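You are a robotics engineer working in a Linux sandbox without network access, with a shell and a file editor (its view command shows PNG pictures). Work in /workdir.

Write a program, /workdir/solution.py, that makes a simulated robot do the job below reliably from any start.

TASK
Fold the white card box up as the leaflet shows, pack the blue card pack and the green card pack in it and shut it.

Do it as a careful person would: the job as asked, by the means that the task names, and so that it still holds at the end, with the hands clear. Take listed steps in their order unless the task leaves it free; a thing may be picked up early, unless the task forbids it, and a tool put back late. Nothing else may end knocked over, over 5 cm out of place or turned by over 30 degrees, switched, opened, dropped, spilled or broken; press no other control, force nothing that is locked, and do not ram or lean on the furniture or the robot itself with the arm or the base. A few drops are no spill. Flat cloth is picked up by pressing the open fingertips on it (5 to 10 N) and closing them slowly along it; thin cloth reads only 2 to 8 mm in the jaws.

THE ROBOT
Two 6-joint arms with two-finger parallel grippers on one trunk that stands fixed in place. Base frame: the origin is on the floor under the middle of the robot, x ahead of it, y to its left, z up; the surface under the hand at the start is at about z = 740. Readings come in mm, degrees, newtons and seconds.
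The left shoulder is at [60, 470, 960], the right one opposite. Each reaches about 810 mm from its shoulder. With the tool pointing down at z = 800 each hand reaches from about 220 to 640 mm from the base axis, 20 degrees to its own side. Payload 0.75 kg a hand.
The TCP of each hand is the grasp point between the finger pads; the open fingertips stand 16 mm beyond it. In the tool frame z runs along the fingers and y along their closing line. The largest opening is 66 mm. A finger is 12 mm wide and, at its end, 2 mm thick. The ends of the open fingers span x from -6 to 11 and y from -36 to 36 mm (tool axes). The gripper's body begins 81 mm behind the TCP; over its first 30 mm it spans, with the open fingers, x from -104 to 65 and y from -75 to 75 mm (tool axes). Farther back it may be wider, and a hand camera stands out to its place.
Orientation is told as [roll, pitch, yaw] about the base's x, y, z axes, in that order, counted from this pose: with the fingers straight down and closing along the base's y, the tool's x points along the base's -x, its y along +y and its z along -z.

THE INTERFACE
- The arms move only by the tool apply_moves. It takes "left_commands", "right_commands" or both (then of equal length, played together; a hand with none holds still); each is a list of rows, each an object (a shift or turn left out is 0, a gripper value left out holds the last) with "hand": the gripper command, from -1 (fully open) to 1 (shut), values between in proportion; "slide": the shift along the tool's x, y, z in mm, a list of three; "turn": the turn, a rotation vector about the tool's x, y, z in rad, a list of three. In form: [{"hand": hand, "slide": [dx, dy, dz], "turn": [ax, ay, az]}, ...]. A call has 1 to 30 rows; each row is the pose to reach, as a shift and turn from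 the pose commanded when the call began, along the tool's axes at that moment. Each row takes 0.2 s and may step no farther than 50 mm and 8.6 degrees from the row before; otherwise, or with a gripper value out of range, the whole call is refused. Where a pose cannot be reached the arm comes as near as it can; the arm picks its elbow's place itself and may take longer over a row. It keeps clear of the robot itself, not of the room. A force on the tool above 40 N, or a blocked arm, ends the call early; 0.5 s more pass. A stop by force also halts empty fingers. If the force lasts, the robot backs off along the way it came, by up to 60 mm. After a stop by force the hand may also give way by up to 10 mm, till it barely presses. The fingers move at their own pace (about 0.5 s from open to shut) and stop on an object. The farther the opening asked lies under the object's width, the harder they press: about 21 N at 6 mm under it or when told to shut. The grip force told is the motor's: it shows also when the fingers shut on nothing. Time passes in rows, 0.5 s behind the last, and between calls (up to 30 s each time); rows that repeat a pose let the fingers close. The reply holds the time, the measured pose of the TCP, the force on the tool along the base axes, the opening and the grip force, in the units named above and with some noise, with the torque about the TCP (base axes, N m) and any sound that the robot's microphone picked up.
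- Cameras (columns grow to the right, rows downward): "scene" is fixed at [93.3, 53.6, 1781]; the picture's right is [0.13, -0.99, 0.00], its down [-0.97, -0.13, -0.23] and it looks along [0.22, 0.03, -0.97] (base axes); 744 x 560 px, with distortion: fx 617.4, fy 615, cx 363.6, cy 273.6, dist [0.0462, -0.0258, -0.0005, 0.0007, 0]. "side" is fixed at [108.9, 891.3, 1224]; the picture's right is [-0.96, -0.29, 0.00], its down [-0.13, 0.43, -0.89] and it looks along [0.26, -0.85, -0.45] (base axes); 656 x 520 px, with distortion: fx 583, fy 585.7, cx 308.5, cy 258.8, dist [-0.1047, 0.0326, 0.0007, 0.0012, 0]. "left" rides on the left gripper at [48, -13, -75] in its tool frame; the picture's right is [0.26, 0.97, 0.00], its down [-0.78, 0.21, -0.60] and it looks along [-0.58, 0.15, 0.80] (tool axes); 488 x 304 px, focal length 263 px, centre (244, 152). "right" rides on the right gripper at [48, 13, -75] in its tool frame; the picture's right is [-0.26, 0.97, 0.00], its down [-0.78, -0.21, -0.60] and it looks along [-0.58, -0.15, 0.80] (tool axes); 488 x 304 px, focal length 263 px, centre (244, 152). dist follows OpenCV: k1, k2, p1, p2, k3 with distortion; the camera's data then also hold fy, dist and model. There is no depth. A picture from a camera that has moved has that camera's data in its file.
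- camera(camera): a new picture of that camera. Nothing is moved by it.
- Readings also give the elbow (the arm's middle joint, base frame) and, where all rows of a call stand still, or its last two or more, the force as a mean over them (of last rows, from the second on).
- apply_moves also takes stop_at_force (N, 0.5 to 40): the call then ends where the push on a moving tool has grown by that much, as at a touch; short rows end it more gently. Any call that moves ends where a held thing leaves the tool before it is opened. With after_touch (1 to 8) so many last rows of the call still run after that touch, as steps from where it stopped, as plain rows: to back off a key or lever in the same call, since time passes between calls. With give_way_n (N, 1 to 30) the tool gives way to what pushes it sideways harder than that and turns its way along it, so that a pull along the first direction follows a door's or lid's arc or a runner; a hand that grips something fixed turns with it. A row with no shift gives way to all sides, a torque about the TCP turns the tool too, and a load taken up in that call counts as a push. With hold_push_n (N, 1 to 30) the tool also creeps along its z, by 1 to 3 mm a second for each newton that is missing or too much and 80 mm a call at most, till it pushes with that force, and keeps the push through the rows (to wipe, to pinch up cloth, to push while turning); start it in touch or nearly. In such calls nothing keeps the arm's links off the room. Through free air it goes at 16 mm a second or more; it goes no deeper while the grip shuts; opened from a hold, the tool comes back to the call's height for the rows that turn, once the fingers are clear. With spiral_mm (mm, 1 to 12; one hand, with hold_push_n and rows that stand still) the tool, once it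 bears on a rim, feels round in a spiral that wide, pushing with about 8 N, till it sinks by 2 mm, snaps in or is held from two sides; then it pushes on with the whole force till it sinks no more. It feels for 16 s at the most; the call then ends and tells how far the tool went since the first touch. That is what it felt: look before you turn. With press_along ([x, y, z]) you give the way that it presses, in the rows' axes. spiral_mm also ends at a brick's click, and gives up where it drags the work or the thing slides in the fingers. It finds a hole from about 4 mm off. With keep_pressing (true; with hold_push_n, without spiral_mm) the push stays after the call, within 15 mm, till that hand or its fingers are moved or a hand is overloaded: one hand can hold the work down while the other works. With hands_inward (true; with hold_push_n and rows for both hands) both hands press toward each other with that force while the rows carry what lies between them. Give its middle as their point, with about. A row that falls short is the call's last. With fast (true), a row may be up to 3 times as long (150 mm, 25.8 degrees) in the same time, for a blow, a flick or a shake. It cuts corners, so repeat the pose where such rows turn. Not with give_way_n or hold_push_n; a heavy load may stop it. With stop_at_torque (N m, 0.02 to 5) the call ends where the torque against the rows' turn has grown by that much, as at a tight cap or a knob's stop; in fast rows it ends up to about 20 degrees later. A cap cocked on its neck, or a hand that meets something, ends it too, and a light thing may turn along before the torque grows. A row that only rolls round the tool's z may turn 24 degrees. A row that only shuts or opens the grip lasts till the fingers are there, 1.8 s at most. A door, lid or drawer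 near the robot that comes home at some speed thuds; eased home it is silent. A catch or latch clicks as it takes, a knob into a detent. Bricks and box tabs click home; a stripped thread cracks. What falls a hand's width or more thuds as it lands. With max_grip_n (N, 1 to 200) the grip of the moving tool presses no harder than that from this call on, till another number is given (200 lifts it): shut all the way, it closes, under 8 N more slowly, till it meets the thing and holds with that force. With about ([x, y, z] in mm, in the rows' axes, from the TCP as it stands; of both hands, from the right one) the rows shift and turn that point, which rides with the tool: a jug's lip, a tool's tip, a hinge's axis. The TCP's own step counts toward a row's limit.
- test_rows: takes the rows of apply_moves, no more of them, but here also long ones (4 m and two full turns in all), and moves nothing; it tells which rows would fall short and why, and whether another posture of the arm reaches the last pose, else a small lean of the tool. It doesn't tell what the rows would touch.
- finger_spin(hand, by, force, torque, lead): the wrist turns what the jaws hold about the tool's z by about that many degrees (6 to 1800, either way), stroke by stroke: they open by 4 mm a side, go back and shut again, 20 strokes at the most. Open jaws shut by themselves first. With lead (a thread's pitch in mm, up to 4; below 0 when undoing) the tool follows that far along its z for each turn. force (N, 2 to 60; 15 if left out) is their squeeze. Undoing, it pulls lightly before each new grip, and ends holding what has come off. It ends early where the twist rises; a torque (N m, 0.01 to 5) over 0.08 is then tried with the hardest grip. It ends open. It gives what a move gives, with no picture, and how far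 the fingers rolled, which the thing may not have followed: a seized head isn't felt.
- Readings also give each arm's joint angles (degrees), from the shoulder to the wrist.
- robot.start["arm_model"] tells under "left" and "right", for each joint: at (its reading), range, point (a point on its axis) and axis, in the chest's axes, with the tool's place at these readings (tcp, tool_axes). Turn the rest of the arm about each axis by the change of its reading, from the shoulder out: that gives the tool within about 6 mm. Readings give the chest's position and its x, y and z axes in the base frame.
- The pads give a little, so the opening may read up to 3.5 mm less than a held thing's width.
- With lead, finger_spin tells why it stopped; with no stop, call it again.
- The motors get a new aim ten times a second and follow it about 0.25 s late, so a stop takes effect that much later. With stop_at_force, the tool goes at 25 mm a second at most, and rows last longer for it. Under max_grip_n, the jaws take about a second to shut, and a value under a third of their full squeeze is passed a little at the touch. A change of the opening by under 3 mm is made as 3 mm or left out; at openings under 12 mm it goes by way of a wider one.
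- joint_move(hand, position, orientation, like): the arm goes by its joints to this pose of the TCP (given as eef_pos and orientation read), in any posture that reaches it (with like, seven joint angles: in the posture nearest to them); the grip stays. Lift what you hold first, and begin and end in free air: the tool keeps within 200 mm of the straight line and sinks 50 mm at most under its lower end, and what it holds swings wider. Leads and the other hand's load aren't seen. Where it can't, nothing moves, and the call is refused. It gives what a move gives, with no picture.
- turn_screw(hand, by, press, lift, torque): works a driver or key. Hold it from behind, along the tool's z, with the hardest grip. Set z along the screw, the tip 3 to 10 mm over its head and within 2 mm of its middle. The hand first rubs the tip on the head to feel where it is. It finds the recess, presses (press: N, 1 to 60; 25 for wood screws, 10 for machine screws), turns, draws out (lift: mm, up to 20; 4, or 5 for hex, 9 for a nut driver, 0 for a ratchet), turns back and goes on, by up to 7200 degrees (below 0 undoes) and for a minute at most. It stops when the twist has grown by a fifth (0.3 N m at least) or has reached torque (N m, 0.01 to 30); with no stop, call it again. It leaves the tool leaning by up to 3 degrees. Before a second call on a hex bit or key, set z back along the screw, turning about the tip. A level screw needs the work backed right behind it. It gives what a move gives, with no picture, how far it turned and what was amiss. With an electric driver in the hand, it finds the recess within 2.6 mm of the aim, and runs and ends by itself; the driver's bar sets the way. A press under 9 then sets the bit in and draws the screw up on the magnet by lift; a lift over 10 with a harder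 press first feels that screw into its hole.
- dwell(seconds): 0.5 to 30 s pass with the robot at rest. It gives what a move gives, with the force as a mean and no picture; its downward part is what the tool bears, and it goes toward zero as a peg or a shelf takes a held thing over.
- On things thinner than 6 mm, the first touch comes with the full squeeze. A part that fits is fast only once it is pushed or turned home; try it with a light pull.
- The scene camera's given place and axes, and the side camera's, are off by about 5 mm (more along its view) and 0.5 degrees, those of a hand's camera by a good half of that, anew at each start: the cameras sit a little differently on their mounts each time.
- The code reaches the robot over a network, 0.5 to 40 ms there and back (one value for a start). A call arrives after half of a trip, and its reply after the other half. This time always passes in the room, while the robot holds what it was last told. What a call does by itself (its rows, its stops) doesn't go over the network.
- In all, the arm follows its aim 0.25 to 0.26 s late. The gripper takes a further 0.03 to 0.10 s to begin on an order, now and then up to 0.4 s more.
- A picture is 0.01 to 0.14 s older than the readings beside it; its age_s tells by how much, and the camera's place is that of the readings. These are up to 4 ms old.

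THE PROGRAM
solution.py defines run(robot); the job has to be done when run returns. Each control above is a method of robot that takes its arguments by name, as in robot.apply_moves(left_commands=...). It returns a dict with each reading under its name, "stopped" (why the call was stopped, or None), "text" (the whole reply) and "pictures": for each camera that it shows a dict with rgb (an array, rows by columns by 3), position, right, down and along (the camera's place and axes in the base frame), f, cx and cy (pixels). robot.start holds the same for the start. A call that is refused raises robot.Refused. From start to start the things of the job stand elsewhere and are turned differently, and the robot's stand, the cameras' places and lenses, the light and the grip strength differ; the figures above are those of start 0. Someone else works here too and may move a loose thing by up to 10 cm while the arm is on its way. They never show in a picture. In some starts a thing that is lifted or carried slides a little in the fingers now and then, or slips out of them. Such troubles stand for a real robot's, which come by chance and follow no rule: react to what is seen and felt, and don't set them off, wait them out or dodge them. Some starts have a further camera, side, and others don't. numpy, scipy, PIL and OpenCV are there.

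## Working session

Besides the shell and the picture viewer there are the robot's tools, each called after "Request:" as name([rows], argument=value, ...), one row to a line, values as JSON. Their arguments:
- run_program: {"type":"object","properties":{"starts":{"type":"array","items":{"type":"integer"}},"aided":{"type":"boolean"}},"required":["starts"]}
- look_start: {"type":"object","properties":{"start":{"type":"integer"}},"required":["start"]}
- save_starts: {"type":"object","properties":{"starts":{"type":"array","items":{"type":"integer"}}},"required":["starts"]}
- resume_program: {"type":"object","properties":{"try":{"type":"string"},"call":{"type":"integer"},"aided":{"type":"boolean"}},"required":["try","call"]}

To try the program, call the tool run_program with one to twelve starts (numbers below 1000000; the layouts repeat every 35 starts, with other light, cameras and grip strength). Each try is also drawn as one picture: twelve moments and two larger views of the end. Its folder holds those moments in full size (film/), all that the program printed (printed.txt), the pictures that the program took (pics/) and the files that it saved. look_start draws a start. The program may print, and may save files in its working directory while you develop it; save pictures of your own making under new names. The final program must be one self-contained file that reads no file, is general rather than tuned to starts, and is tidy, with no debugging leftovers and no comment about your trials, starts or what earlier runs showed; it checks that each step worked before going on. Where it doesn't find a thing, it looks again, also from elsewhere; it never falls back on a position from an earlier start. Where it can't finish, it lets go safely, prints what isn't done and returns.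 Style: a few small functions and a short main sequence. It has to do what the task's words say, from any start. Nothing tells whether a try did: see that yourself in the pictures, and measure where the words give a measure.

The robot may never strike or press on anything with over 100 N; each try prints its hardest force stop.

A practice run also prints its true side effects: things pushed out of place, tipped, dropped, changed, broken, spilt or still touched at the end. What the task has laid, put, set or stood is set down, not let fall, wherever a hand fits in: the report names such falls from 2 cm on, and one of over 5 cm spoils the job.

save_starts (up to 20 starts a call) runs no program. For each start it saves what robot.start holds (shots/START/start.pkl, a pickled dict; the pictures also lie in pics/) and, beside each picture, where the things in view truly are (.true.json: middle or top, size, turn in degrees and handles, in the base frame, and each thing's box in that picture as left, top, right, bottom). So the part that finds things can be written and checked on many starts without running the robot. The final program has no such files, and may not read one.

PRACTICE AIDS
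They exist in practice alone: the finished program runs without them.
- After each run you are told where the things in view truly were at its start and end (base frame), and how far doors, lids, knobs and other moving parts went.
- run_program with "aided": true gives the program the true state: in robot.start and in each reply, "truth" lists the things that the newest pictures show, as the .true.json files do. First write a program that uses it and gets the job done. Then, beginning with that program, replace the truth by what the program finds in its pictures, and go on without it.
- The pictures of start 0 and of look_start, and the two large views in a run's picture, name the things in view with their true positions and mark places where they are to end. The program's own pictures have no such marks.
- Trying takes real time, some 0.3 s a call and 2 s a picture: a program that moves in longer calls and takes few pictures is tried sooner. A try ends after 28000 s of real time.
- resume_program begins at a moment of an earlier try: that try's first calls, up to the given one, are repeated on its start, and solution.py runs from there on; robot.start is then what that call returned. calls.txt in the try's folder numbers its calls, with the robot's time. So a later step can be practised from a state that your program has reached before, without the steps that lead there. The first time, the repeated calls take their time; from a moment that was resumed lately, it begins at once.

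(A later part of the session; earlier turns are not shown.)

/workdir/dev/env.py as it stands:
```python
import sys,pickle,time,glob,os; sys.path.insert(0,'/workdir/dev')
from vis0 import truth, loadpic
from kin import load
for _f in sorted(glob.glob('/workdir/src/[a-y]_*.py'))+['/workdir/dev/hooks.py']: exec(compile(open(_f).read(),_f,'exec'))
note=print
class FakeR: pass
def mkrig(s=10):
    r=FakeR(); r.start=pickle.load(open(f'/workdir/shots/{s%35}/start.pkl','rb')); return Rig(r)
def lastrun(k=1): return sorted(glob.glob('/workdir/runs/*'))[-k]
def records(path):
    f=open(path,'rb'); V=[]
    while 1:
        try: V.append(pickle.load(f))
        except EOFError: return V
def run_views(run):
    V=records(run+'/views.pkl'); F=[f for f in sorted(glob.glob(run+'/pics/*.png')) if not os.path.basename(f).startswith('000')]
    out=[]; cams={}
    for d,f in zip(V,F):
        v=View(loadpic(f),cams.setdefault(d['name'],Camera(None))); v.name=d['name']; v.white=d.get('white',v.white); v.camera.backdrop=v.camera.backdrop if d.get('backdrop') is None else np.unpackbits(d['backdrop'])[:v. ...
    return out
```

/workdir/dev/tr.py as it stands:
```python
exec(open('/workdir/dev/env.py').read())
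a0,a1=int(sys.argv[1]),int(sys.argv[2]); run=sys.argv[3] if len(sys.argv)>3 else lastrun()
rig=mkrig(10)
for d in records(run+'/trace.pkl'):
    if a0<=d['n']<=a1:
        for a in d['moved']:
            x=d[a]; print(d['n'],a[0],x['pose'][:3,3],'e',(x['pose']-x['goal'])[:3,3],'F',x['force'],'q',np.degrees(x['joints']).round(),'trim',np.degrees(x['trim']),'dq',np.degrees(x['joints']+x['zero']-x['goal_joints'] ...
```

Request:
run_program(starts=[49,51,52,54,57,60,62,63,64,65], aided=true)

```text
start 49: the program ran to its end; ended at 1078 s after 382 calls; force stops 0; side effects: none; picture: runs/058_start49/film.png
truly, at the start (base frame, mm): white card box middle [373.0, 50.0, 741.0], turned 4.0 degrees; blue card pack middle [443.0, -226.0, 748.0], turned -169.0 degrees; white card box inside top [373.0, 52.0, 743.0], turned 4.0 degrees; green card pack middle [346.0, 436.0, 748.0], turned 82.0 degrees; white card box right lid wing middle [463.0, 261.0, 741.0], turned to 0.0 degrees (shut 90.0, open 0.0); white card box lid flap middle [354.0, 344.0, 741.0], turned to 0.0 degrees (shut 90.0, open 0.0); white card box lid middle [360.0, 251.0, 741.0], turned to -0.0 degrees (shut 90.0, open 0.0); white card box right back ear middle [482.0, 158.0, 741.0], turned to 0.0 degrees (shut 90.0, open 0.0); white card box front wall middle [380.0, -53.0, 741.0], turned to -0.0 degrees (shut 90.0, open 0.0); white card box wall top middle [382.0, -85.0, 741.0], turned to -0.0 degrees (shut 90.0, open 0.0); white card box inner wall middle [384.0, -117.0, 741.0], turned to -0.0 degrees (shut 90.0, open 0.0); leaflet middle [630.0, 108.0, 873.0], turned -85.0 degrees; white card box left front ear middle [265.0, -57.0, 741.0], turned to -0.0 degrees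 (shut 90.0, open 0.0); white card box back wall middle [366.0, 153.0, 741.0], turned to -0.0 degrees (shut 90.0, open 0.0); white card box left side middle [258.0, 43.0, 741.0], turned to -0.0 degrees (shut 90.0, open 0.0); white card box right front ear middle [495.0, -42.0, 741.0], turned to -0.0 degrees (shut 90.0, open 0.0)
truly, at the end (base frame, mm): white card box middle [358.0, -11.0, 741.0], turned -1.0 degrees; blue card pack middle [388.0, 8.0, 751.0], turned -87.0 degrees; white card box inside top [358.0, -9.0, 743.0], turned -1.0 degrees; green card pack middle [330.0, -1.0, 751.0], turned 91.0 degrees; corner carton middle [660.0, -455.0, 762.0], turned -94.0 degrees; wax tin middle [660.0, -350.0, 767.0], turned -79.0 degrees; chalk tub middle [740.0, 530.0, 777.0], turned -96.0 degrees; staple carton middle [660.0, -240.0, 762.0], turned -103.0 degrees; white card box wall top middle [358.0, -82.0, 799.0], turned to 91.8 degrees (shut 90.0, open 0.0); paste tub middle [760.0, -450.0, 777.0], turned -82.0 degrees; white card box front wall middle [358.0, -85.0, 771.0], turned to 89.5 degrees (shut 90.0, open 0.0); white card box right front ear middle [415.0, -82.0, 771.0], turned to 89.6 degrees (shut 90.0, open 0.0); white card box inner wall middle [358.0, -78.0, 771.0], turned to 87.5 degrees (shut 90.0, open 0.0); white card box lid flap middle [358.0, -74.0, 774.0], turned to 87.2 degrees (shut 90.0, open 0.0); white card box left front ear middle [300.0, -81.0, 771.0], turned to 89.6 degrees (shut 90.0, open 0.0); eyelet carton middle [760.0, -340.0, 762.0], turned -88.0 degrees
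truly, parts that move: white card box right lid wing turns from 90 (shut) to 0 (open) degrees: 0 at the start, 0 to 149.9 on the way, 89.3 at the end; white card box lid flap turns from 90 (shut) to 0 (open) degrees: 0 at the start, 0 to 117.7 on the way, 87.2 at the end; white card box lid turns from 90 (shut) to 0 (open) degrees: -0 at the start, -2.2 to 92.1 on the way, 92.1 at the end; white card box right back ear turns from 90 (shut) to 0 (open) degrees: 0 at the start, -5.7 to 172 on the way, 90.6 at the end; white card box front wall turns from 90 (shut) to 0 (open) degrees: -0 at the start, -0 to 90.6 on the way, 89.5 at the end; white card box wall top turns from 90 (shut) to 0 (open) degrees: -0 at the start, -0.1 to 91.9 on the way, 91.8 at the end; white card box inner wall turns from 90 (shut) to 0 (open) degrees: -0 at the start, -0.1 to 110.7 on the way, 87.5 at the end; white card box left front ear turns from 90 (shut) to 0 (open) degrees: -0 at the start, -6.5 to 172 on the way, 89.6 at the end

start 51: the program ran to its end; ended at 1077 s after 385 calls; force stops 0; side effects: none; picture: runs/058_start51/film.png
truly, at the start (base frame, mm): white card box middle [353.0, 144.0, 741.0], turned -11.0 degrees; blue card pack middle [463.0, -277.0, 748.0], turned 121.0 degrees; white card box inside top [353.0, 145.0, 743.0], turned -11.0 degrees; green card pack middle [304.0, 498.0, 748.0], turned 41.0 degrees; white card box inner wall middle [321.0, -21.0, 741.0], turned to -0.0 degrees (shut 90.0, open 0.0); white card box wall top middle [327.0, 10.0, 741.0], turned to -0.0 degrees (shut 90.0, open 0.0); white card box front wall middle [333.0, 42.0, 741.0], turned to -0.0 degrees (shut 90.0, open 0.0); white card box left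 front ear middle [221.0, 67.0, 741.0], turned to -0.0 degrees (shut 90.0, open 0.0); white card box right front ear middle [448.0, 24.0, 741.0], turned to -0.0 degrees (shut 90.0, open 0.0); white card box left lid wing middle [289.0, 364.0, 741.0], turned to 0.0 degrees (shut 90.0, open 0.0); white card box lid middle [391.0, 341.0, 741.0], turned to -0.0 degrees (shut 90.0, open 0.0); white card box lid flap middle [408.0, 433.0, 741.0], turned to 0.0 degrees (shut 90.0, open 0.0); white card box left side middle [239.0, 165.0, 741.0], turned to -0.0 degrees (shut 90.0, open 0.0); white card box back wall middle [372.0, 245.0, 741.0], turned to -0.0 degrees (shut 90.0, open 0.0); white card box left back ear middle [258.0, 264.0, 741.0], turned to 0.0 degrees (shut 90.0, open 0.0); white card box right lid wing middle [494.0, 325.0, 741.0], turned to 0.0 degrees (shut 90.0, open 0.0)
truly, at the end (base frame, mm): white card box middle [356.0, -12.0, 741.0], turned 1.0 degrees; blue card pack middle [395.0, -8.0, 751.0], turned -89.0 degrees; white card box inside top [356.0, -10.0, 743.0], turned 1.0 degrees; green card pack middle [325.0, -6.0, 751.0], turned -89.0 degrees; corner carton middle [710.0, -405.0, 762.0], turned -94.0 degrees; wax tin middle [710.0, -300.0, 767.0], turned -79.0 degrees; white card box wall top middle [358.0, -83.0, 799.0], turned to 93.9 degrees (shut 90.0, open 0.0); white card box front wall middle [358.0, -86.0, 771.0], turned to 89.5 degrees (shut 90.0, open 0.0); white card box right front ear middle [415.0, -82.0, 771.0], turned to 89.6 degrees (shut 90.0, open 0.0); white card box inner wall middle [358.0, -79.0, 770.0], turned to 85.4 degrees (shut 90.0, open 0.0); white card box lid flap middle [358.0, -75.0, 775.0], turned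 to 87.9 degrees (shut 90.0, open 0.0); white card box left front ear middle [300.0, -84.0, 771.0], turned to 89.6 degrees (shut 90.0, open 0.0); chalk tub middle [790.0, 580.0, 777.0], turned -96.0 degrees
truly, parts that move: white card box inner wall turns from 90 (shut) to 0 (open) degrees: -0 at the start, -0 to 110 on the way, 85.4 at the end; white card box wall top turns from 90 (shut) to 0 (open) degrees: -0 at the start, -0.1 to 97.1 on the way, 93.9 at the end; white card box front wall turns from 90 (shut) to 0 (open) degrees: -0 at the start, -0 to 90.6 on the way, 89.5 at the end; white card box left front ear turns from 90 (shut) to 0 (open) degrees: -0 at the start, -7.2 to 172 on the way, 89.6 at the end; white card box right front ear turns from 90 (shut) to 0 (open) degrees: -0 at the start, -6.2 to 166.9 on the way, 89.6 at the end; white card box left lid wing turns from 90 (shut) to 0 (open) degrees: 0 at the start, 0 to 149.6 on the way, 89 at the end; white card box lid turns from 90 (shut) to 0 (open) degrees: -0 at the start, -2.2 to 90.8 on the way, 90.8 at the end; white card box lid flap turns from 90 (shut) to 0 (open) degrees: 0 at the start, 0 to 117.1 on the way, 87.9 at the end

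start 52: the program ran to its end; ended at 523 s after 192 calls; force stops 0; side effects: none; picture: runs/058_start52/film.png
truly, at the start (base frame, mm): white card box middle [370.0, 29.0, 741.0], turned -24.0 degrees; blue card pack middle [483.0, -287.0, 748.0], turned -96.0 degrees; white card box inside top [370.0, 31.0, 743.0], turned -24.0 degrees; green card pack middle [373.0, 426.0, 748.0], turned 54.0 degrees; white card box wall top middle [314.0, -94.0, 741.0], turned to -0.0 degrees (shut 90.0, open 0.0); white card box front wall middle [327.0, -65.0, 741.0], turned to -0.0 degrees (shut 90.0, open 0.0); white card box inner wall middle [301.0, -124.0, 741.0], turned to -0.0 degrees (shut 90.0, open 0.0); white card box right front ear middle [434.0, -110.0, 741.0], turned to -0.0 degrees (shut 90.0, open 0.0); white card box left front ear middle [223.0, -15.0, 741.0], turned to -0.0 degrees (shut 90.0, open 0.0); white card box right side middle [475.0, -18.0, 741.0], turned to -0.0 degrees (shut 90.0, open 0.0); white card box left back ear middle [306.0, 168.0, 741.0], turned to 0.0 degrees (shut 90.0, open 0.0); white card box left side middle [264.0, 77.0, 741.0], turned to -0.0 degrees (shut 90.0, open 0.0); white card box back wall middle [412.0, 123.0, 741.0], turned to -0.0 degrees (shut 90.0, open 0.0); white card box left lid wing middle [359.0, 259.0, 741.0], turned to 0.0 degrees (shut 90.0, open 0.0); white card box lid middle [452.0, 213.0, 741.0], turned to -0.0 degrees (shut 90.0, open 0.0); white card box right back ear middle [516.0, 73.0, 741.0], turned to 0.0 degrees (shut 90.0, open 0.0)
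truly, at the end (base frame, mm): white card box middle [364.0, -17.0, 742.0], turned 4.0 degrees; blue card pack middle [483.0, -343.0, 748.0], turned -96.0 degrees; white card box inside top [364.0, -15.0, 743.0], turned 4.0 degrees; green card pack middle [375.0, 524.0, 748.0], turned 54.0 degrees; white card box lid flap middle [346.0, 277.0, 742.0], turned to 0.0 degrees (shut 90.0, open 0.0); white card box inner wall middle [374.0, -184.0, 742.0], turned to -0.0 degrees (shut 90.0, open 0.0); white card box wall top middle [372.0, -152.0, 742.0], turned to 0.0 degrees (shut 90.0, open 0.0); white card box right lid wing middle [455.0, 194.0, 742.0], turned to 0.1 degrees (shut 90.0, open 0.0); white card box lid middle [351.0, 184.0, 742.0], turned to -0.0 degrees (shut 90.0, open 0.0); white card box front wall middle [370.0, -120.0, 742.0], turned to 0.0 degrees (shut 90.0, open 0.0); white card box left lid wing middle [248.0, 181.0, 742.0], turned to 0.1 degrees (shut 90.0, open 0.0); white card box right front ear middle [479.0, -110.0, 760.0], turned to -1.5 degrees (shut 90.0, open 0.0); white card box left front ear middle [303.0, -92.0, 777.0], turned to 89.2 degrees (shut 90.0, open 0.0); corner carton middle [760.0, -455.0, 762.0], turned -94.0 degrees; wax tin middle [760.0, -350.0, 767.0], turned -79.0 degrees
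truly, parts that move: white card box wall top turns from 90 (shut) to 0 (open) degrees: -0 at the start, -0.1 to -0 on the way, 0 at the end; white card box front wall turns from 90 (shut) to 0 (open) degrees: -0 at the start, -0 to -0 on the way, 0 at the end; white card box inner wall turns from 90 (shut) to 0 (open) degrees: -0 at the start, -0 to 0.2 on the way, -0 at the end; white card box right front ear turns from 90 (shut) to 0 (open) degrees: -0 at the start, -7.6 to -0 on the way, -1.5 at the end; white card box left front ear turns from 90 (shut) to 0 (open) degrees: -0 at the start, -9.6 to 172 on the way, 89.2 at the end; white card box right side turns from 90 (shut) to 0 (open) degrees: -0 at the start, -0 to 138.4 on the way, 40.3 at the end; white card box left back ear turns from 90 (shut) to 0 (open) degrees: 0 at the start, -9.5 to 172 on the way, 89.8 at the end; white card box left side turns from 90 (shut) to 0 (open) degrees: -0 at the start, -0 to 139.4 on the way, 75.4 at the end

start 54: the program ran to its end; ended at 1063 s after 379 calls; force stops 0; side effects: none; picture: runs/058_start54/film.png
truly, at the start (base frame, mm): white card box middle [332.0, 73.0, 741.0], turned 32.0 degrees; blue card pack middle [307.0, -254.0, 748.0], turned -117.0 degrees; white card box inside top [331.0, 74.0, 743.0], turned 32.0 degrees; green card pack middle [472.0, 370.0, 748.0], turned -110.0 degrees; white card box left front ear middle [288.0, -73.0, 741.0], turned to -0.0 degrees (shut 90.0, open 0.0); white card box right back ear middle [377.0, 219.0, 741.0], turned to 0.0 degrees (shut 90.0, open 0.0); white card box left side middle [234.0, 11.0, 741.0], turned to -0.0 degrees (shut 90.0, open 0.0); white card box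 right lid wing middle [311.0, 302.0, 741.0], turned to 0.0 degrees (shut 90.0, open 0.0); white card box back wall middle [277.0, 160.0, 741.0], turned to -0.0 degrees (shut 90.0, open 0.0); white card box front wall middle [387.0, -15.0, 741.0], turned to -0.0 degrees (shut 90.0, open 0.0); white card box wall top middle [405.0, -42.0, 741.0], turned to -0.0 degrees (shut 90.0, open 0.0); white card box right side middle [430.0, 134.0, 741.0], turned to -0.0 degrees (shut 90.0, open 0.0); white card box lid middle [225.0, 243.0, 741.0], turned to -0.0 degrees (shut 90.0, open 0.0); white card box inner wall middle [421.0, -69.0, 741.0], turned to -0.0 degrees (shut 90.0, open 0.0); white card box left back ear middle [181.0, 96.0, 741.0], turned to 0.0 degrees (shut 90.0, open 0.0); white card box lid flap middle [176.0, 322.0, 741.0], turned to 0.0 degrees (shut 90.0, open 0.0)
truly, at the end (base frame, mm): white card box middle [353.0, -14.0, 741.0], turned 1.0 degrees; blue card pack middle [388.0, 3.0, 751.0], turned -88.0 degrees; white card box inside top [353.0, -13.0, 743.0], turned 1.0 degrees; green card pack middle [321.0, -6.0, 751.0], turned -88.0 degrees; corner carton middle [660.0, -455.0, 762.0], turned -94.0 degrees; wax tin middle [660.0, -350.0, 767.0], turned -79.0 degrees; chalk tub middle [740.0, 530.0, 777.0], turned -96.0 degrees; staple carton middle [660.0, -240.0, 762.0], turned -103.0 degrees; white card box wall top middle [354.0, -85.0, 799.0], turned to 94.0 degrees (shut 90.0, open 0.0); paste tub middle [760.0, -450.0, 777.0], turned -82.0 degrees; white card box front wall middle [354.0, -89.0, 771.0], turned to 89.5 degrees (shut 90.0, open 0.0); white card box right front ear middle [411.0, -85.0, 771.0], turned to 89.6 degrees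 (shut 90.0, open 0.0); white card box inner wall middle [354.0, -82.0, 770.0], turned to 85.3 degrees (shut 90.0, open 0.0); white card box lid flap middle [354.0, -77.0, 775.0], turned to 87.6 degrees (shut 90.0, open 0.0); white card box left front ear middle [297.0, -86.0, 771.0], turned to 89.6 degrees (shut 90.0, open 0.0); eyelet carton middle [760.0, -340.0, 762.0], turned -88.0 degrees
truly, parts that move: white card box left front ear turns from 90 (shut) to 0 (open) degrees: -0 at the start, -9.1 to 172 on the way, 89.6 at the end; white card box right back ear turns from 90 (shut) to 0 (open) degrees: 0 at the start, -7.6 to 172 on the way, 90.9 at the end; white card box left side turns from 90 (shut) to 0 (open) degrees: -0 at the start, -0 to 139.2 on the way, 89.7 at the end; white card box right lid wing turns from 90 (shut) to 0 (open) degrees: 0 at the start, 0 to 151.7 on the way, 90.4 at the end; white card box back wall turns from 90 (shut) to 0 (open) degrees: -0 at the start, -0.8 to 90.5 on the way, 88 at the end; white card box front wall turns from 90 (shut) to 0 (open) degrees: -0 at the start, -0 to 90.6 on the way, 89.5 at the end; white card box wall top turns from 90 (shut) to 0 (open) degrees: -0 at the start, -0.1 to 96.2 on the way, 94 at the end; white card box right side turns from 90 (shut) to 0 (open) degrees: -0 at the start, -0 to 138.5 on the way, 89.7 at the end

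start 57: the program ran to its end; ended at 1077 s after 382 calls; force stops 0; side effects: none; picture: runs/058_start57/film.png
truly, at the start (base frame, mm): white card box middle [389.0, -7.0, 741.0], turned -10.0 degrees; blue card pack middle [336.0, -261.0, 748.0], turned 146.0 degrees; white card box inside top [390.0, -5.0, 743.0], turned -10.0 degrees; green card pack middle [461.0, 477.0, 748.0], turned 54.0 degrees; white card box front wall middle [372.0, -108.0, 741.0], turned to -0.0 degrees (shut 90.0, open 0.0); white card box wall top middle [366.0, -140.0, 741.0], turned to -0.0 degrees (shut 90.0, open 0.0); white card box left front ear middle [258.0, -85.0, 741.0], turned to -0.0 degrees (shut 90.0, open 0.0); white card box inner wall middle [361.0, -172.0, 741.0], turned to -0.0 degrees (shut 90.0, open 0.0); white card box left side middle [275.0, 13.0, 741.0], turned to -0.0 degrees (shut 90.0, open 0.0); white card box right front ear middle [486.0, -125.0, 741.0], turned to -0.0 degrees (shut 90.0, open 0.0); white card box left lid wing middle [322.0, 213.0, 741.0], turned to 0.0 degrees (shut 90.0, open 0.0); white card box lid middle [424.0, 192.0, 741.0], turned to -0.0 degrees (shut 90.0, open 0.0); white card box lid flap middle [440.0, 284.0, 741.0], turned to 0.0 degrees (shut 90.0, open 0.0); white card box right side middle [503.0, -26.0, 741.0], turned to -0.0 degrees (shut 90.0, open 0.0); white card box back wall middle [407.0, 95.0, 741.0], turned to -0.0 degrees (shut 90.0, open 0.0); white card box left back ear middle [293.0, 112.0, 741.0], turned to 0.0 degrees (shut 90.0, open 0.0)
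truly, at the end (base frame, mm): white card box middle [347.0, -12.0, 741.0], turned 2.0 degrees; blue card pack middle [385.0, -4.0, 751.0], turned -88.0 degrees; white card box inside top [347.0, -10.0, 743.0], turned 2.0 degrees; green card pack middle [314.0, -6.0, 751.0], turned -88.0 degrees; white card box wall top middle [349.0, -83.0, 799.0], turned to 93.1 degrees (shut 90.0, open 0.0); white card box front wall middle [349.0, -86.0, 771.0], turned to 89.5 degrees (shut 90.0, open 0.0); corner carton middle [760.0, -455.0, 762.0], turned -94.0 degrees; white card box right front ear middle [406.0, -81.0, 771.0], turned to 89.6 degrees (shut 90.0, open 0.0); white card box inner wall middle [349.0, -79.0, 771.0], turned to 86.2 degrees (shut 90.0, open 0.0); white card box lid flap middle [349.0, -75.0, 776.0], turned to 88.1 degrees (shut 90.0, open 0.0); white card box left front ear middle [292.0, -84.0, 771.0], turned to 89.6 degrees (shut 90.0, open 0.0); wax tin middle [760.0, -350.0, 767.0], turned -79.0 degrees
truly, parts that move: white card box front wall turns from 90 (shut) to 0 (open) degrees: -0 at the start, -0 to 90.7 on the way, 89.5 at the end; white card box wall top turns from 90 (shut) to 0 (open) degrees: -0 at the start, -0.1 to 93.9 on the way, 93.1 at the end; white card box left front ear turns from 90 (shut) to 0 (open) degrees: -0 at the start, -8.6 to 172 on the way, 89.6 at the end; white card box inner wall turns from 90 (shut) to 0 (open) degrees: -0 at the start, -0 to 110.3 on the way, 86.2 at the end; white card box left side turns from 90 (shut) to 0 (open) degrees: -0 at the start, -0 to 138.9 on the way, 89.5 at the end; white card box right front ear turns from 90 (shut) to 0 (open) degrees: -0 at the start, -5.4 to 168.6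 on the way, 89.6 at the end; white card box left lid wing turns from 90 (shut) to 0 (open) degrees: 0 at the start, 0 to 147.1 on the way, 88.1 at the end; white card box lid turns from 90 (shut) to 0 (open) degrees: -0 at the start, -2.2 to 91.2 on the way, 91.2 at the end

start 60: the program ran to its end; ended at 1144 s after 428 calls; force stops 0; side effects: none; picture: runs/058_start60/film.png
truly, at the start (base frame, mm): white card box middle [424.0, 20.0, 741.0], turned -7.0 degrees; blue card pack middle [359.0, -289.0, 748.0], turned 161.0 degrees; white card box inside top [424.0, 21.0, 743.0], turned -7.0 degrees; green card pack middle [515.0, 509.0, 748.0], turned 31.0 degrees; white card box left front ear middle [297.0, -66.0, 741.0], turned to -0.0 degrees (shut 90.0, open 0.0); white card box left side middle [309.0, 34.0, 741.0], turned to -0.0 degrees (shut 90.0, open 0.0); white card box front wall middle [411.0, -83.0, 741.0], turned to -0.0 degrees (shut 90.0, open 0.0); white card box wall top middle [407.0, -115.0, 741.0], turned to -0.0 degrees (shut 90.0, open 0.0); white card box left lid wing middle [346.0, 235.0, 741.0], turned to 0.0 degrees (shut 90.0, open 0.0); white card box inner wall middle [403.0, -147.0, 741.0], turned to -0.0 degrees (shut 90.0, open 0.0); white card box lid middle [448.0, 219.0, 741.0], turned to -0.0 degrees (shut 90.0, open 0.0); white card box lid flap middle [460.0, 312.0, 741.0], turned to 0.0 degrees (shut 90.0, open 0.0); white card box left back ear middle [321.0, 133.0, 741.0], turned to 0.0 degrees (shut 90.0, open 0.0); white card box back wall middle [436.0, 122.0, 741.0], turned to -0.0 degrees (shut 90.0, open 0.0); white card box right lid wing middle [552.0, 210.0, 741.0], turned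 to 0.0 degrees (shut 90.0, open 0.0); white card box right front ear middle [526.0, -94.0, 741.0], turned to -0.0 degrees (shut 90.0, open 0.0)
truly, at the end (base frame, mm): green card pack middle [323.0, -7.0, 751.0], turned -89.0 degrees; white card box wall top middle [355.0, -85.0, 799.0], turned to 93.8 degrees (shut 90.0, open 0.0); white card box front wall middle [355.0, -89.0, 771.0], turned to 89.5 degrees (shut 90.0, open 0.0); corner carton middle [760.0, -455.0, 762.0], turned -94.0 degrees; white card box inner wall middle [355.0, -81.0, 770.0], turned to 85.5 degrees (shut 90.0, open 0.0); white card box lid flap middle [355.0, -77.0, 779.0], turned to 89.0 degrees (shut 90.0, open 0.0); wax tin middle [760.0, -350.0, 767.0], turned -79.0 degrees
truly, parts that move: white card box left front ear turns from 90 (shut) to 0 (open) degrees: -0 at the start, -11.3 to 172 on the way, 89.6 at the end; white card box left side turns from 90 (shut) to 0 (open) degrees: -0 at the start, -0 to 140.2 on the way, 89.6 at the end; white card box front wall turns from 90 (shut) to 0 (open) degrees: -0 at the start, -0 to 90.6 on the way, 89.5 at the end; white card box wall top turns from 90 (shut) to 0 (open) degrees: -0 at the start, -0.1 to 97 on the way, 93.8 at the end; white card box left lid wing turns from 90 (shut) to 0 (open) degrees: 0 at the start, 0 to 147.1 on the way, 88.2 at the end; white card box inner wall turns from 90 (shut) to 0 (open) degrees: -0 at the start, -0 to 109.7 on the way, 85.5 at the end; white card box lid turns from 90 (shut) to 0 (open) degrees: -0 at the start, -2.2 to 90.2 on the way, 90.2 at the end; white card box lid flap turns from 90 (shut) to 0 (open) degrees: 0 at the start, 0 to 116.7 on the way, 89 at the end

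start 62: the program ran to its end; ended at 1062 s after 405 calls; force stops 0; side effects: none; picture: runs/058_start62/film.png
truly, at the start (base frame, mm): white card box middle [386.0, 5.0, 741.0], turned 27.0 degrees; blue card pack middle [431.0, -319.0, 748.0], turned 172.0 degrees; white card box inside top [386.0, 7.0, 743.0], turned 27.0 degrees; green card pack middle [298.0, 470.0, 748.0], turned 76.0 degrees; white card box left front ear middle [330.0, -137.0, 741.0], turned to -0.0 degrees (shut 90.0, open 0.0); white card box left side middle [284.0, -48.0, 741.0], turned to -0.0 degrees (shut 90.0, open 0.0); white card box front wall middle [434.0, -86.0, 741.0], turned to -0.0 degrees (shut 90.0, open 0.0); white card box wall top middle [449.0, -115.0, 741.0], turned to -0.0 degrees (shut 90.0, open 0.0); white card box inner wall middle [463.0, -144.0, 741.0], turned to -0.0 degrees (shut 90.0, open 0.0); white card box right lid wing middle [385.0, 235.0, 741.0], turned to 0.0 degrees (shut 90.0, open 0.0); white card box lid middle [294.0, 184.0, 741.0], turned to -0.0 degrees (shut 90.0, open 0.0); white card box lid flap middle [251.0, 267.0, 741.0], turned to 0.0 degrees (shut 90.0, open 0.0); white card box left back ear middle [238.0, 41.0, 741.0], turned to 0.0 degrees (shut 90.0, open 0.0); white card box right back ear middle [443.0, 147.0, 741.0], turned to 0.0 degrees (shut 90.0, open 0.0); white card box back wall middle [339.0, 97.0, 741.0], turned to -0.0 degrees (shut 90.0, open 0.0); white card box left lid wing middle [200.0, 139.0, 741.0], turned to 0.0 degrees (shut 90.0, open 0.0)
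truly, at the end (base frame, mm): green card pack middle [323.0, -11.0, 751.0], turned 91.0 degrees; white card box wall top middle [355.0, -90.0, 799.0], turned to 94.7 degrees (shut 90.0, open 0.0); white card box front wall middle [355.0, -93.0, 771.0], turned to 89.5 degrees (shut 90.0, open 0.0); corner carton middle [760.0, -455.0, 762.0], turned -94.0 degrees; white card box inner wall middle [354.0, -86.0, 770.0], turned to 84.6 degrees (shut 90.0, open 0.0); white card box lid flap middle [354.0, -82.0, 774.0], turned to 87.4 degrees (shut 90.0, open 0.0); wax tin middle [760.0, -350.0, 767.0], turned -79.0 degrees
truly, parts that move: white card box left front ear turns from 90 (shut) to 0 (open) degrees: -0 at the start, -10.1 to 172 on the way, 89.6 at the end; white card box left side turns from 90 (shut) to 0 (open) degrees: -0 at the start, -0 to 139.6 on the way, 89.8 at the end; white card box front wall turns from 90 (shut) to 0 (open) degrees: -0 at the start, -0 to 90.5 on the way, 89.5 at the end; white card box wall top turns from 90 (shut) to 0 (open) degrees: -0 at the start, -0.1 to 97 on the way, 94.7 at the end; white card box inner wall turns from 90 (shut) to 0 (open) degrees: -0 at the start, -0 to 110 on the way, 84.6 at the end; white card box right lid wing turns from 90 (shut) to 0 (open) degrees: 0 at the start, 0 to 151.3 on the way, 90.1 at the end; white card box lid turns from 90 (shut) to 0 (open) degrees: -0 at the start, -0 to 91.8 on the way, 91.8 at the end; white card box lid flap turns from 90 (shut) to 0 (open) degrees: 0 at the start, 0 to 115.6 on the way, 87.4 at the end

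start 63: the program ran to its end; ended at 1058 s after 375 calls; force stops 0; side effects: none; picture: runs/058_start63/film.png
truly, at the start (base frame, mm): white card box middle [335.0, 94.0, 741.0], turned -27.0 degrees; blue card pack middle [290.0, -232.0, 748.0], turned -81.0 degrees; white card box inside top [335.0, 96.0, 743.0], turned -27.0 degrees; green card pack middle [303.0, 487.0, 748.0], turned -45.0 degrees; white card box left lid wing middle [336.0, 324.0, 741.0], turned to 0.0 degrees (shut 90.0, open 0.0); white card box lid flap middle [470.0, 356.0, 741.0], turned to 0.0 degrees (shut 90.0, open 0.0); white card box wall top middle [272.0, -26.0, 741.0], turned to -0.0 degrees (shut 90.0, open 0.0); white card box inner wall middle [258.0, -55.0, 741.0], turned to -0.0 degrees (shut 90.0, open 0.0); white card box front wall middle [287.0, 3.0, 741.0], turned to -0.0 degrees (shut 90.0, open 0.0); white card box lid middle [427.0, 273.0, 741.0], turned to -0.0 degrees (shut 90.0, open 0.0); white card box right front ear middle [391.0, -48.0, 741.0], turned to -0.0 degrees (shut 90.0, open 0.0); white card box left front ear middle [186.0, 58.0, 741.0], turned to -0.0 degrees (shut 90.0, open 0.0); white card box left back ear middle [278.0, 236.0, 741.0], turned to 0.0 degrees (shut 90.0, open 0.0); white card box back wall middle [382.0, 186.0, 741.0], turned to -0.0 degrees (shut 90.0, open 0.0); white card box right side middle [437.0, 41.0, 741.0], turned to -0.0 degrees (shut 90.0, open 0.0); white card box right lid wing middle [521.0, 229.0, 741.0], turned to 0.0 degrees (shut 90.0, open 0.0)
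truly, at the end (base frame, mm): white card box middle [356.0, -13.0, 741.0], turned 1.0 degrees; blue card pack middle [391.0, -7.0, 751.0], turned -89.0 degrees; white card box inside top [356.0, -11.0, 743.0], turned 1.0 degrees; green card pack middle [323.0, -5.0, 751.0], turned -88.0 degrees; corner carton middle [660.0, -405.0, 762.0], turned -94.0 degrees; wax tin middle [660.0, -300.0, 767.0], turned -79.0 degrees; chalk tub middle [740.0, 580.0, 777.0], turned -96.0 degrees; white card box wall top middle [357.0, -84.0, 799.0], turned to 92.7 degrees (shut 90.0, open 0.0); paste tub middle [760.0, -400.0, 777.0], turned -82.0 degrees; white card box front wall middle [357.0, -87.0, 771.0], turned to 89.5 degrees (shut 90.0, open 0.0); white card box right front ear middle [415.0, -83.0, 771.0], turned to 89.6 degrees (shut 90.0, open 0.0); white card box inner wall middle [357.0, -80.0, 771.0], turned to 86.6 degrees (shut 90.0, open 0.0); white card box left front ear middle [300.0, -84.0, 771.0], turned to 89.6 degrees (shut 90.0, open 0.0); white card box lid flap middle [357.0, -75.0, 772.0], turned to 86.8 degrees (shut 90.0, open 0.0); staple carton middle [660.0, -190.0, 762.0], turned -103.0 degrees
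truly, parts that move: white card box left lid wing turns from 90 (shut) to 0 (open) degrees: 0 at the start, 0 to 151.4 on the way, 90.1 at the end; white card box lid flap turns from 90 (shut) to 0 (open) degrees: 0 at the start, 0 to 117.3 on the way, 86.8 at the end; white card box wall top turns from 90 (shut) to 0 (open) degrees: -0 at the start, -0.1 to 92.9 on the way, 92.7 at the end; white card box inner wall turns from 90 (shut) to 0 (open) degrees: -0 at the start, -0 to 107.3 on the way, 86.6 at the end; white card box front wall turns from 90 (shut) to 0 (open) degrees: -0 at the start, -0 to 90.7 on the way, 89.5 at the end; white card box lid turns from 90 (shut) to 0 (open) degrees: -0 at the start, -2.1 to 92.5 on the way, 92.5 at the end; white card box right front ear turns from 90 (shut) to 0 (open) degrees: -0 at the start, -8.7 to 169 on the way, 89.6 at the end; white card box left front ear turns from 90 (shut) to 0 (open) degrees: -0 at the start, -5.7 to 172 on the way, 89.6 at the end

start 64: the program ran to its end; ended at 1098 s after 423 calls; force stops 0; side effects: none; picture: runs/058_start64/film.png
truly, at the start (base frame, mm): white card box middle [421.0, 105.0, 741.0], turned 4.0 degrees; blue card pack middle [430.0, -198.0, 748.0], turned 147.0 degrees; white card box inside top [421.0, 106.0, 743.0], turned 4.0 degrees; green card pack middle [326.0, 471.0, 748.0], turned 99.0 degrees; white card box left front ear middle [313.0, -4.0, 741.0], turned to -0.0 degrees (shut 90.0, open 0.0); white card box left side middle [306.0, 96.0, 741.0], turned to -0.0 degrees (shut 90.0, open 0.0); white card box left lid wing middle [303.0, 301.0, 741.0], turned to 0.0 degrees (shut 90.0, open 0.0); white card box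 front wall middle [429.0, 2.0, 741.0], turned to -0.0 degrees (shut 90.0, open 0.0); white card box lid flap middle [400.0, 398.0, 741.0], turned to 0.0 degrees (shut 90.0, open 0.0); white card box wall top middle [431.0, -31.0, 741.0], turned to -0.0 degrees (shut 90.0, open 0.0); white card box lid middle [407.0, 305.0, 741.0], turned to -0.0 degrees (shut 90.0, open 0.0); white card box inner wall middle [433.0, -63.0, 741.0], turned to -0.0 degrees (shut 90.0, open 0.0); white card box left back ear middle [299.0, 196.0, 741.0], turned to 0.0 degrees (shut 90.0, open 0.0); white card box back wall middle [414.0, 208.0, 741.0], turned to -0.0 degrees (shut 90.0, open 0.0); white card box right lid wing middle [510.0, 316.0, 741.0], turned to 0.0 degrees (shut 90.0, open 0.0); white card box right front ear middle [544.0, 13.0, 741.0], turned to -0.0 degrees (shut 90.0, open 0.0)
truly, at the end (base frame, mm): green card pack middle [323.0, -5.0, 751.0], turned 90.0 degrees; white card box wall top middle [355.0, -85.0, 799.0], turned to 93.7 degrees (shut 90.0, open 0.0); white card box front wall middle [355.0, -88.0, 771.0], turned to 89.5 degrees (shut 90.0, open 0.0); corner carton middle [760.0, -405.0, 762.0], turned -94.0 degrees; white card box inner wall middle [355.0, -81.0, 770.0], turned to 85.6 degrees (shut 90.0, open 0.0); white card box lid flap middle [355.0, -77.0, 774.0], turned to 87.4 degrees (shut 90.0, open 0.0)
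truly, parts that move: white card box left front ear turns from 90 (shut) to 0 (open) degrees: -0 at the start, -10.4 to 172 on the way, 89.6 at the end; white card box left side turns from 90 (shut) to 0 (open) degrees: -0 at the start, -0 to 139.8 on the way, 89.6 at the end; white card box left lid wing turns from 90 (shut) to 0 (open) degrees: 0 at the start, 0 to 147 on the way, 88.2 at the end; white card box front wall turns from 90 (shut) to 0 (open) degrees: -0 at the start, -0 to 90.6 on the way, 89.5 at the end; white card box lid flap turns from 90 (shut) to 0 (open) degrees: 0 at the start, -0.6 to 118.1 on the way, 87.4 at the end; white card box wall top turns from 90 (shut) to 0 (open) degrees: -0 at the start, -0.1 to 95.7 on the way, 93.7 at the end; white card box lid turns from 90 (shut) to 0 (open) degrees: -0 at the start, -2.1 to 91.9 on the way, 91.9 at the end; white card box inner wall turns from 90 (shut) to 0 (open) degrees: -0 at the start, -0 to 111.1 on the way, 85.6 at the end

start 65: the program ran to its end; ended at 1063 s after 408 calls; force stops 0; side effects: none; picture: runs/058_start65/film.png
truly, at the start (base frame, mm): white card box middle [399.0, 61.0, 741.0], turned -9.0 degrees; blue card pack middle [515.0, -297.0, 748.0], turned -113.0 degrees; white card box inside top [399.0, 62.0, 743.0], turned -9.0 degrees; green card pack middle [406.0, 477.0, 748.0], turned 170.0 degrees; white card box lid middle [431.0, 260.0, 741.0], turned to -0.0 degrees (shut 90.0, open 0.0); white card box left lid wing middle [329.0, 279.0, 741.0], turned to 0.0 degrees (shut 90.0, open 0.0); white card box back wall middle [415.0, 163.0, 741.0], turned to -0.0 degrees (shut 90.0, open 0.0); white card box left back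 ear middle [301.0, 178.0, 741.0], turned to 0.0 degrees (shut 90.0, open 0.0); white card box lid flap middle [446.0, 352.0, 741.0], turned to 0.0 degrees (shut 90.0, open 0.0); white card box right lid wing middle [534.0, 246.0, 741.0], turned to 0.0 degrees (shut 90.0, open 0.0); white card box left side middle [285.0, 79.0, 741.0], turned to -0.0 degrees (shut 90.0, open 0.0); white card box right back ear middle [529.0, 141.0, 741.0], turned to 0.0 degrees (shut 90.0, open 0.0); white card box left front ear middle [269.0, -20.0, 741.0], turned to -0.0 degrees (shut 90.0, open 0.0); white card box wall top middle [378.0, -73.0, 741.0], turned to -0.0 degrees (shut 90.0, open 0.0); white card box inner wall middle [373.0, -105.0, 741.0], turned to -0.0 degrees (shut 90.0, open 0.0); white card box front wall middle [383.0, -41.0, 741.0], turned to -0.0 degrees (shut 90.0, open 0.0)
truly, at the end (base frame, mm): white card box middle [350.0, -8.0, 741.0], turned 1.0 degrees; green card pack middle [317.0, -3.0, 751.0], turned 91.0 degrees; corner carton middle [710.0, -455.0, 762.0], turned -94.0 degrees; wax tin middle [710.0, -350.0, 767.0], turned -79.0 degrees; white card box wall top middle [351.0, -79.0, 799.0], turned to 93.9 degrees (shut 90.0, open 0.0); white card box front wall middle [351.0, -82.0, 771.0], turned to 89.5 degrees (shut 90.0, open 0.0); white card box inner wall middle [351.0, -75.0, 770.0], turned to 85.4 degrees (shut 90.0, open 0.0); white card box lid flap middle [351.0, -70.0, 775.0], turned to 87.9 degrees (shut 90.0, open 0.0); staple carton middle [710.0, -240.0, 762.0], turned -103.0 degrees; chalk tub middle [790.0, 530.0, 777.0], turned -96.0 degrees
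truly, parts that move: white card box lid turns from 90 (shut) to 0 (open) degrees: -0 at the start, -2.2 to 91.3 on the way, 91.3 at the end; white card box left lid wing turns from 90 (shut) to 0 (open) degrees: 0 at the start, 0 to 149.6 on the way, 89.1 at the end; white card box back wall turns from 90 (shut) to 0 (open) degrees: -0 at the start, -1.5 to 90.5 on the way, 88.9 at the end; white card box left back ear turns from 90 (shut) to 0 (open) degrees: 0 at the start, -6.1 to 172 on the way, 93.9 at the end; white card box lid flap turns from 90 (shut) to 0 (open) degrees: 0 at the start, 0 to 120.4 on the way, 87.9 at the end; white card box right lid wing turns from 90 (shut) to 0 (open) degrees: 0 at the start, 0 to 152.6 on the way, 90.8 at the end; white card box left side turns from 90 (shut) to 0 (open) degrees: -0 at the start, -0 to 137.7 on the way, 89.7 at the end; white card box right back ear turns from 90 (shut) to 0 (open) degrees: 0 at the start, -8.4 to 172 on the way, 92.1 at the end
```

```bash
cd /workdir; dev/log.sh '' 'RETRY|FAIL|!!|without|near [0-9]|aside' | grep -v "head pan" | cut -c1-200 | head -70
```

```text
===== runs/058_start49
calib without side
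aside blue [ 441. -227. 12.] (np.float64(485.0), np.float64(-340.0))
aside green [339. 432. 82.5] (np.float64(340.0), np.float64(525.0))
 !! call 184 ['heard: click, click']
RETRY None ['lid']
checkpoints 33 75 101 130 149 169 192 211 225 235 263 291 308 328 343 381 least fit 0.98
===== runs/058_start51
calib without side
aside blue [ 458. -276. 121.5] (np.float64(485.0), np.float64(-340.0))
aside green [302. 495. 42.] (np.float64(300.0), np.float64(525.0))
 !! call 193 ['heard: click, click']
checkpoints 33 74 105 134 153 178 201 220 234 244 272 301 318 339 354 384 least fit 1.0
===== runs/058_start52
aside blue [ 485. -282. 84.] (np.float64(485.0), np.float64(-340.0))
aside green [374. 426. 54.] (np.float64(375.0), np.float64(525.0))
RETRY None ['far side', 'far front ear']
RETRY None ['far side', 'far front ear']
RETRY None ['far side', 'far front ear']
RETRY None ['far side', 'far front ear']
FAILED not folded far enough: far side, far front ear
checkpoints 35 81 109 135 least fit 0.84
===== runs/058_start54
calib without side
aside blue [ 309. -252. 63.] (np.float64(310.0), np.float64(-420.0))
aside green [476. 368. 70.5] (np.float64(485.0), np.float64(400.0))
 !! call 188 ['heard: click, click']
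 near 338 {'Lleaf': -3}
 near 339 {'Lleaf': -17}
 near 340 {'Lleaf': -13}
checkpoints 33 74 105 134 153 173 196 215 229 239 268 297 314 334 348 378 least fit 0.92
===== runs/058_start57
calib without side
aside blue [ 340. -263. 145.5] (np.float64(340.0), np.float64(-420.0))
 !! call 179 ['heard: click, click']
 near 332 {'Lleaf': -2}
RETRY the pack is not in the fingers []
checkpoints 33 69 95 124 143 163 187 206 220 230 259 288 305 326 351 381 least fit 0.81
===== runs/058_start60
aside blue [ 359. -288. 160.5] (np.float64(360.0), np.float64(-420.0))
RETRY None ['near side']
 !! call 219 ['heard: click, click']
 near 385 {'Lleaf': -19}
 near 386 {'Lleaf': -34}
 near 387 {'Lleaf': -34}
checkpoints 35 75 130 162 182 203 228 248 270 281 311 341 359 381 396 427 least fit 0.85
===== runs/058_start62
aside blue [ 430. -316. 171.] (np.float64(485.0), np.float64(-340.0))
aside green [298. 470. 75.] (np.float64(300.0), np.float64(525.0))
 !! call 198 ['heard: click, click']
checkpoints 35 81 109 141 161 182 207 227 242 253 283 316 334 356 373 404 least fit 0.86
===== runs/058_start63
calib without side
aside blue [ 287. -232. 99.] (np.float64(300.0), np.float64(-420.0))
aside green [301. 484. 135.] (np.float64(300.0), np.float64(525.0))
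 near 83 {'Rplate': 7}
 !! call 184 ['heard: click, click']
checkpoints 33 74 100 129 148 168 192 211 225 235 264 292 309 330 344 374 least fit 0.97
===== runs/058_start64
aside blue [ 432. -195. 147.] (np.float64(485.0), np.float64(-340.0))
aside blue [ 509. -230. 156.] (np.float64(510.0), np.float64(-340.0))
aside green [329. 470. 99.] (np.float64(330.0), np.float64(525.0))
 !! call 212 ['heard: click, click']
checkpoints 35 87 121 153 173 194 221 241 256 267 298 332 350 374 391 422 least fit 0.81
===== runs/058_start65
aside blue [ 516. -303. 67.5] (np.float64(515.0), np.float64(-340.0))
aside green [413. 468. 169.5] (np.float64(415.0), np.float64(525.0))
 near 93 {'Rplate': 6}
 !! call 201 ['heard: click, click']
checkpoints 35 83 111 143 163 184 210 230 245 256 287 317 335 358 376 407 least fit 1.0
```

```bash
cd /workdir && dev/log.sh 52 '.' 100 165 | sed -E 's/ w[0-9]+//g' | head -30; python3 dev/tr.py 135 146 runs/058_start52; dev/log.sh 60 '.' 76 130 | sed -E 's/ w[0-9]+//g' | head -30;  dev/log.sh 49 'observe|RETRY|pressed' 360 400
```

```text
===== runs/058_start52
103 held R[-65.8 0.2 33. ] e[ 1.1 0.2 -1. ] F[-5 -4 7] | box[349 -16 741] 23 t0 SF=82 SN=139 eNF=-10 eNB=-10
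108 [351.8 -14.6 23.3] err[0.8 0.2 0.3] SN:84
115 [361.4 -12.8 3.9] err[ 0.3 0.1 -0.1]
120 ear L[73.7 23.5 19.6] e[ 3.8 -4. 6.6] F[-4 2 1] | box[361 -14 741] 4 t0 SF=37 SN=82 eFB=152
127 ear L[-79. 24.7 13.8] e[-15.4 -5.8 0.8] F[0 3 2] | SF=64 SN=71 eFB=78 eNB=172
134 [363.9 -11.9 3.7] err[ 1.8 -0.1 -0.3] SF:66 SN:70 eFB:80 eNB:88
140 ear R[ 83.6 -32.5 18.9] e[13.6 -5. 5.9] F[-2 -2 1] | SF=42 eFF=-2 eNB=90
147 ear R[-79.7 -22.8 12.1] e[-16.1 7.7 -0.9] F[-1 -4 1] | SN=75 eNF=172
154 [363.5 -13.2 3.7] err[ 1.4 -0.4 -0.3] SF:43 eNF:90/89
RETRY None ['far side', 'far front ear']
159 ear R[ 82.3 -32.4 19.2] e[12.4 -4.8 6.2] F[-2 -4 1] | eNF=89
checkpoints 35 81 109 135 least fit 0.84
136 l [359.7  43.9 758.3] e [-0.6 -1.1  0.6] F [-1.6  1.3  1.8] q [  44.   36.  105.   76.   25. -104.] trim [0. 0. 0. 0. 0. 0.] dq [ 0.2 -0.1 -0.1 -0.4 -0.1  0.5] 411
137 l [359.   43.7 745.7] e [-1.2 -1.3 -0. ] F [-1.9  2.6 20.7] q [  44.   38.  105.   79.   25. -108.] trim [0. 0. 0. 0. 0. 0.] dq [ 0.2  0.1 -0.1  0.2  0.1 -0.1] 415
138 r [ 462.5 -117.3  755.9] e [ 4.3 -2.8  2.9] F [ 1.  -0.3  3.7] q [ 33.  43.  85.  31.  44. -79.] trim [0. 0. 0. 0. 0. 0.] dq [-0.5 -0.3  0.1 -0.  -0.2  0. ] 108
139 r [389.1 -83.2 754.6] e [-6.   7.4  1.6] F [-2.7 -2.5  0.3] q [ 42.  38.  96.  35.  36. -77.] trim [0. 0. 0. 0. 0. 0.] dq [ 1.1 -0.1 -0.1 -0.1 -0.2  0.4] 58
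140 r [449.4 -39.  758.9] e [13.9 -4.1  5.9] F [-2.4 -2.4  1.3] q [ 48.  42.  93.  16.  11. -63.] trim [0. 0. 0. 0. 0. 0.] dq [-1.3 -0.1 -0.6  0.9 -0.5 -0.8] 20
141 r [407.8 -66.5 753.8] e [-1.   2.9  0.8] F [-0.3  0.2 -2.5] q [ 45.  39.  97.  33.  25. -77.] trim [0. 0. 0. 0. 0. 0.] dq [ 0.3 -0.   0.1  0.5 -0.5 -0.5] 43
143 r [ 416.  -101.   753.2] e [ 1.2 -0.4  0.2] F [-3.6 -1.8  0.5] q [ 38.  40.  94.  34.  38. -78.] trim [0. 0. 0. 0. 0. 0.] dq [-0.1 -0.  -0.  -0.1 -0.2  0.2] 77
144 r [ 415.8 -101.7  825. ] e [ 0.9 -1.1  0. ] F [-0.3  0.1 -3. ] q [ 38.  31.  93.  28.  46. -70.] trim [0. 0. 0. 0. 0. 0.] dq [-0.1 -0.2  0.4 -0.1 -0.5  0.1] 105
145 r [ 284.  -126.   752.5] e [ 0.5 -0.3 -0.5] F [0.8 0.6 1.1] q [ 48.  26. 122.  53.  23. -91.] trim [0. 0. 0. 0. 0. 0.] dq [ 0.1  0.  -0.1 -0.5 -0.2  0.7] 102
146 r [341.2 -91.  753.8] e [-1.9  3.   0.8] F [-1.2 -4.   1.9] q [ 46.  33. 107.  40.  30. -80.] trim [0. 0. 0. 0. 0. 0.] dq [ 0.4  0.  -0.2  0.1  0.1  0.2] 63
===== runs/058_start60
81 [346. -12.3 20.9] err[ 0.9 0.8 -0.1]
87 [351.8 -9.8 23.9] err[ 0.7 0.3 -0.1]
91 beside R[31.9 -0.4 1.5] e[ 6.7 -0.4 -2.5] F[-10 -8 9] L[-114.1 -30.4 3.2] e[ 2.3 -0.4 -0.6] F[-1 -1 19] | box[351 -12 741] 24 t0 SF=81
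92 pry 0 R[31.6 -0.1 1.1] e[ 6.4 -0.1 -3.7] F[-20 -10 2] | box[349 -12 741] 24 t0
93 pry 21 R[-5.8 16.9 33.3] e[-27.2 16.9 7.7] F[-1 0 -2] | 
94 pry 52 R[-11.5 14.5 49.7] e[-14.4 14.5 -0.8] F[ 0 0 -3] | box[347 -14 741] 24 t0
96 pried | 
103 held R[-70.4 7.2 31.3] e[-3.5 7.2 -2.7] F[-2 -2 1] | box[349 -16 741] 24 t0
108 [350.7 -15.5 23.5] err[ 1.5 0.6 -0.5]
RETRY None ['near side']
112 beside R[30.1 0.7 2.1] e[ 4.8 0.7 -1.9] F[-10 -8 6] L[-114.3 -30.7 3.3] e[ 2.1 -0.7 -0.5] F[ 0 0 20] | 
113 pry 0 R[29.9 0.9 1.9] e[ 4.7 0.9 -2.9] F[-18 -10 0] | box[348 -19 741] 24 t0
114 pry 21 R[24.9 0.8 20.6] e[ 3.5 0.8 -5. ] F[-15 -7 -2] | SN=17
115 pry 52 R[-4.8 5.4 50.6] e[-7.8 5.4 0.1] F[-4 0 -3] | SN=64
117 pried | SN=35
124 held R[-65. 1.1 32.8] e[ 1.9 1.1 -1.2] F[-6 -5 7] | box[352 -21 741] 25 t0 SN=140 eNF=-11 eNB=-11
129 [353.3 -20.4 25.1] err[1.2 0.8 0.1] SN:83
checkpoints 35 75 130 162 182 203 228 248 270 281 311 341 359 381 396 427 least fit 0.85
===== runs/058_start49
370 pressed R[ 18.2 -45.1 64.6] e[-1.8 0.7 -1.9] F[0 0 2] w40 | box[358 -11 741] -1 t0 SF=90 eFF=90 eNF=90 eFB=92 eNB=93 F=90 rim=92 in=88 B=88 lid=92 wF=89 flap=88
372 [356.1 -14.8 0.1] err[ 1.3 -2.2 1.1] eNB:82 B:90 lid:76 flap:83/88
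RETRY None ['lid']
378 pressed R[ 18.1 -45.3 64.6] e[-1.9 0.5 -1.9] F[0 0 2] w40 | SN=89 wN=91
380 [355.6 -16.3 0.1] err[ 0.8 -3.7 1.1] lid:93 flap:72/87
checkpoints 33 75 101 130 149 169 192 211 225 235 263 291 308 328 343 381 least fit 0.98
```

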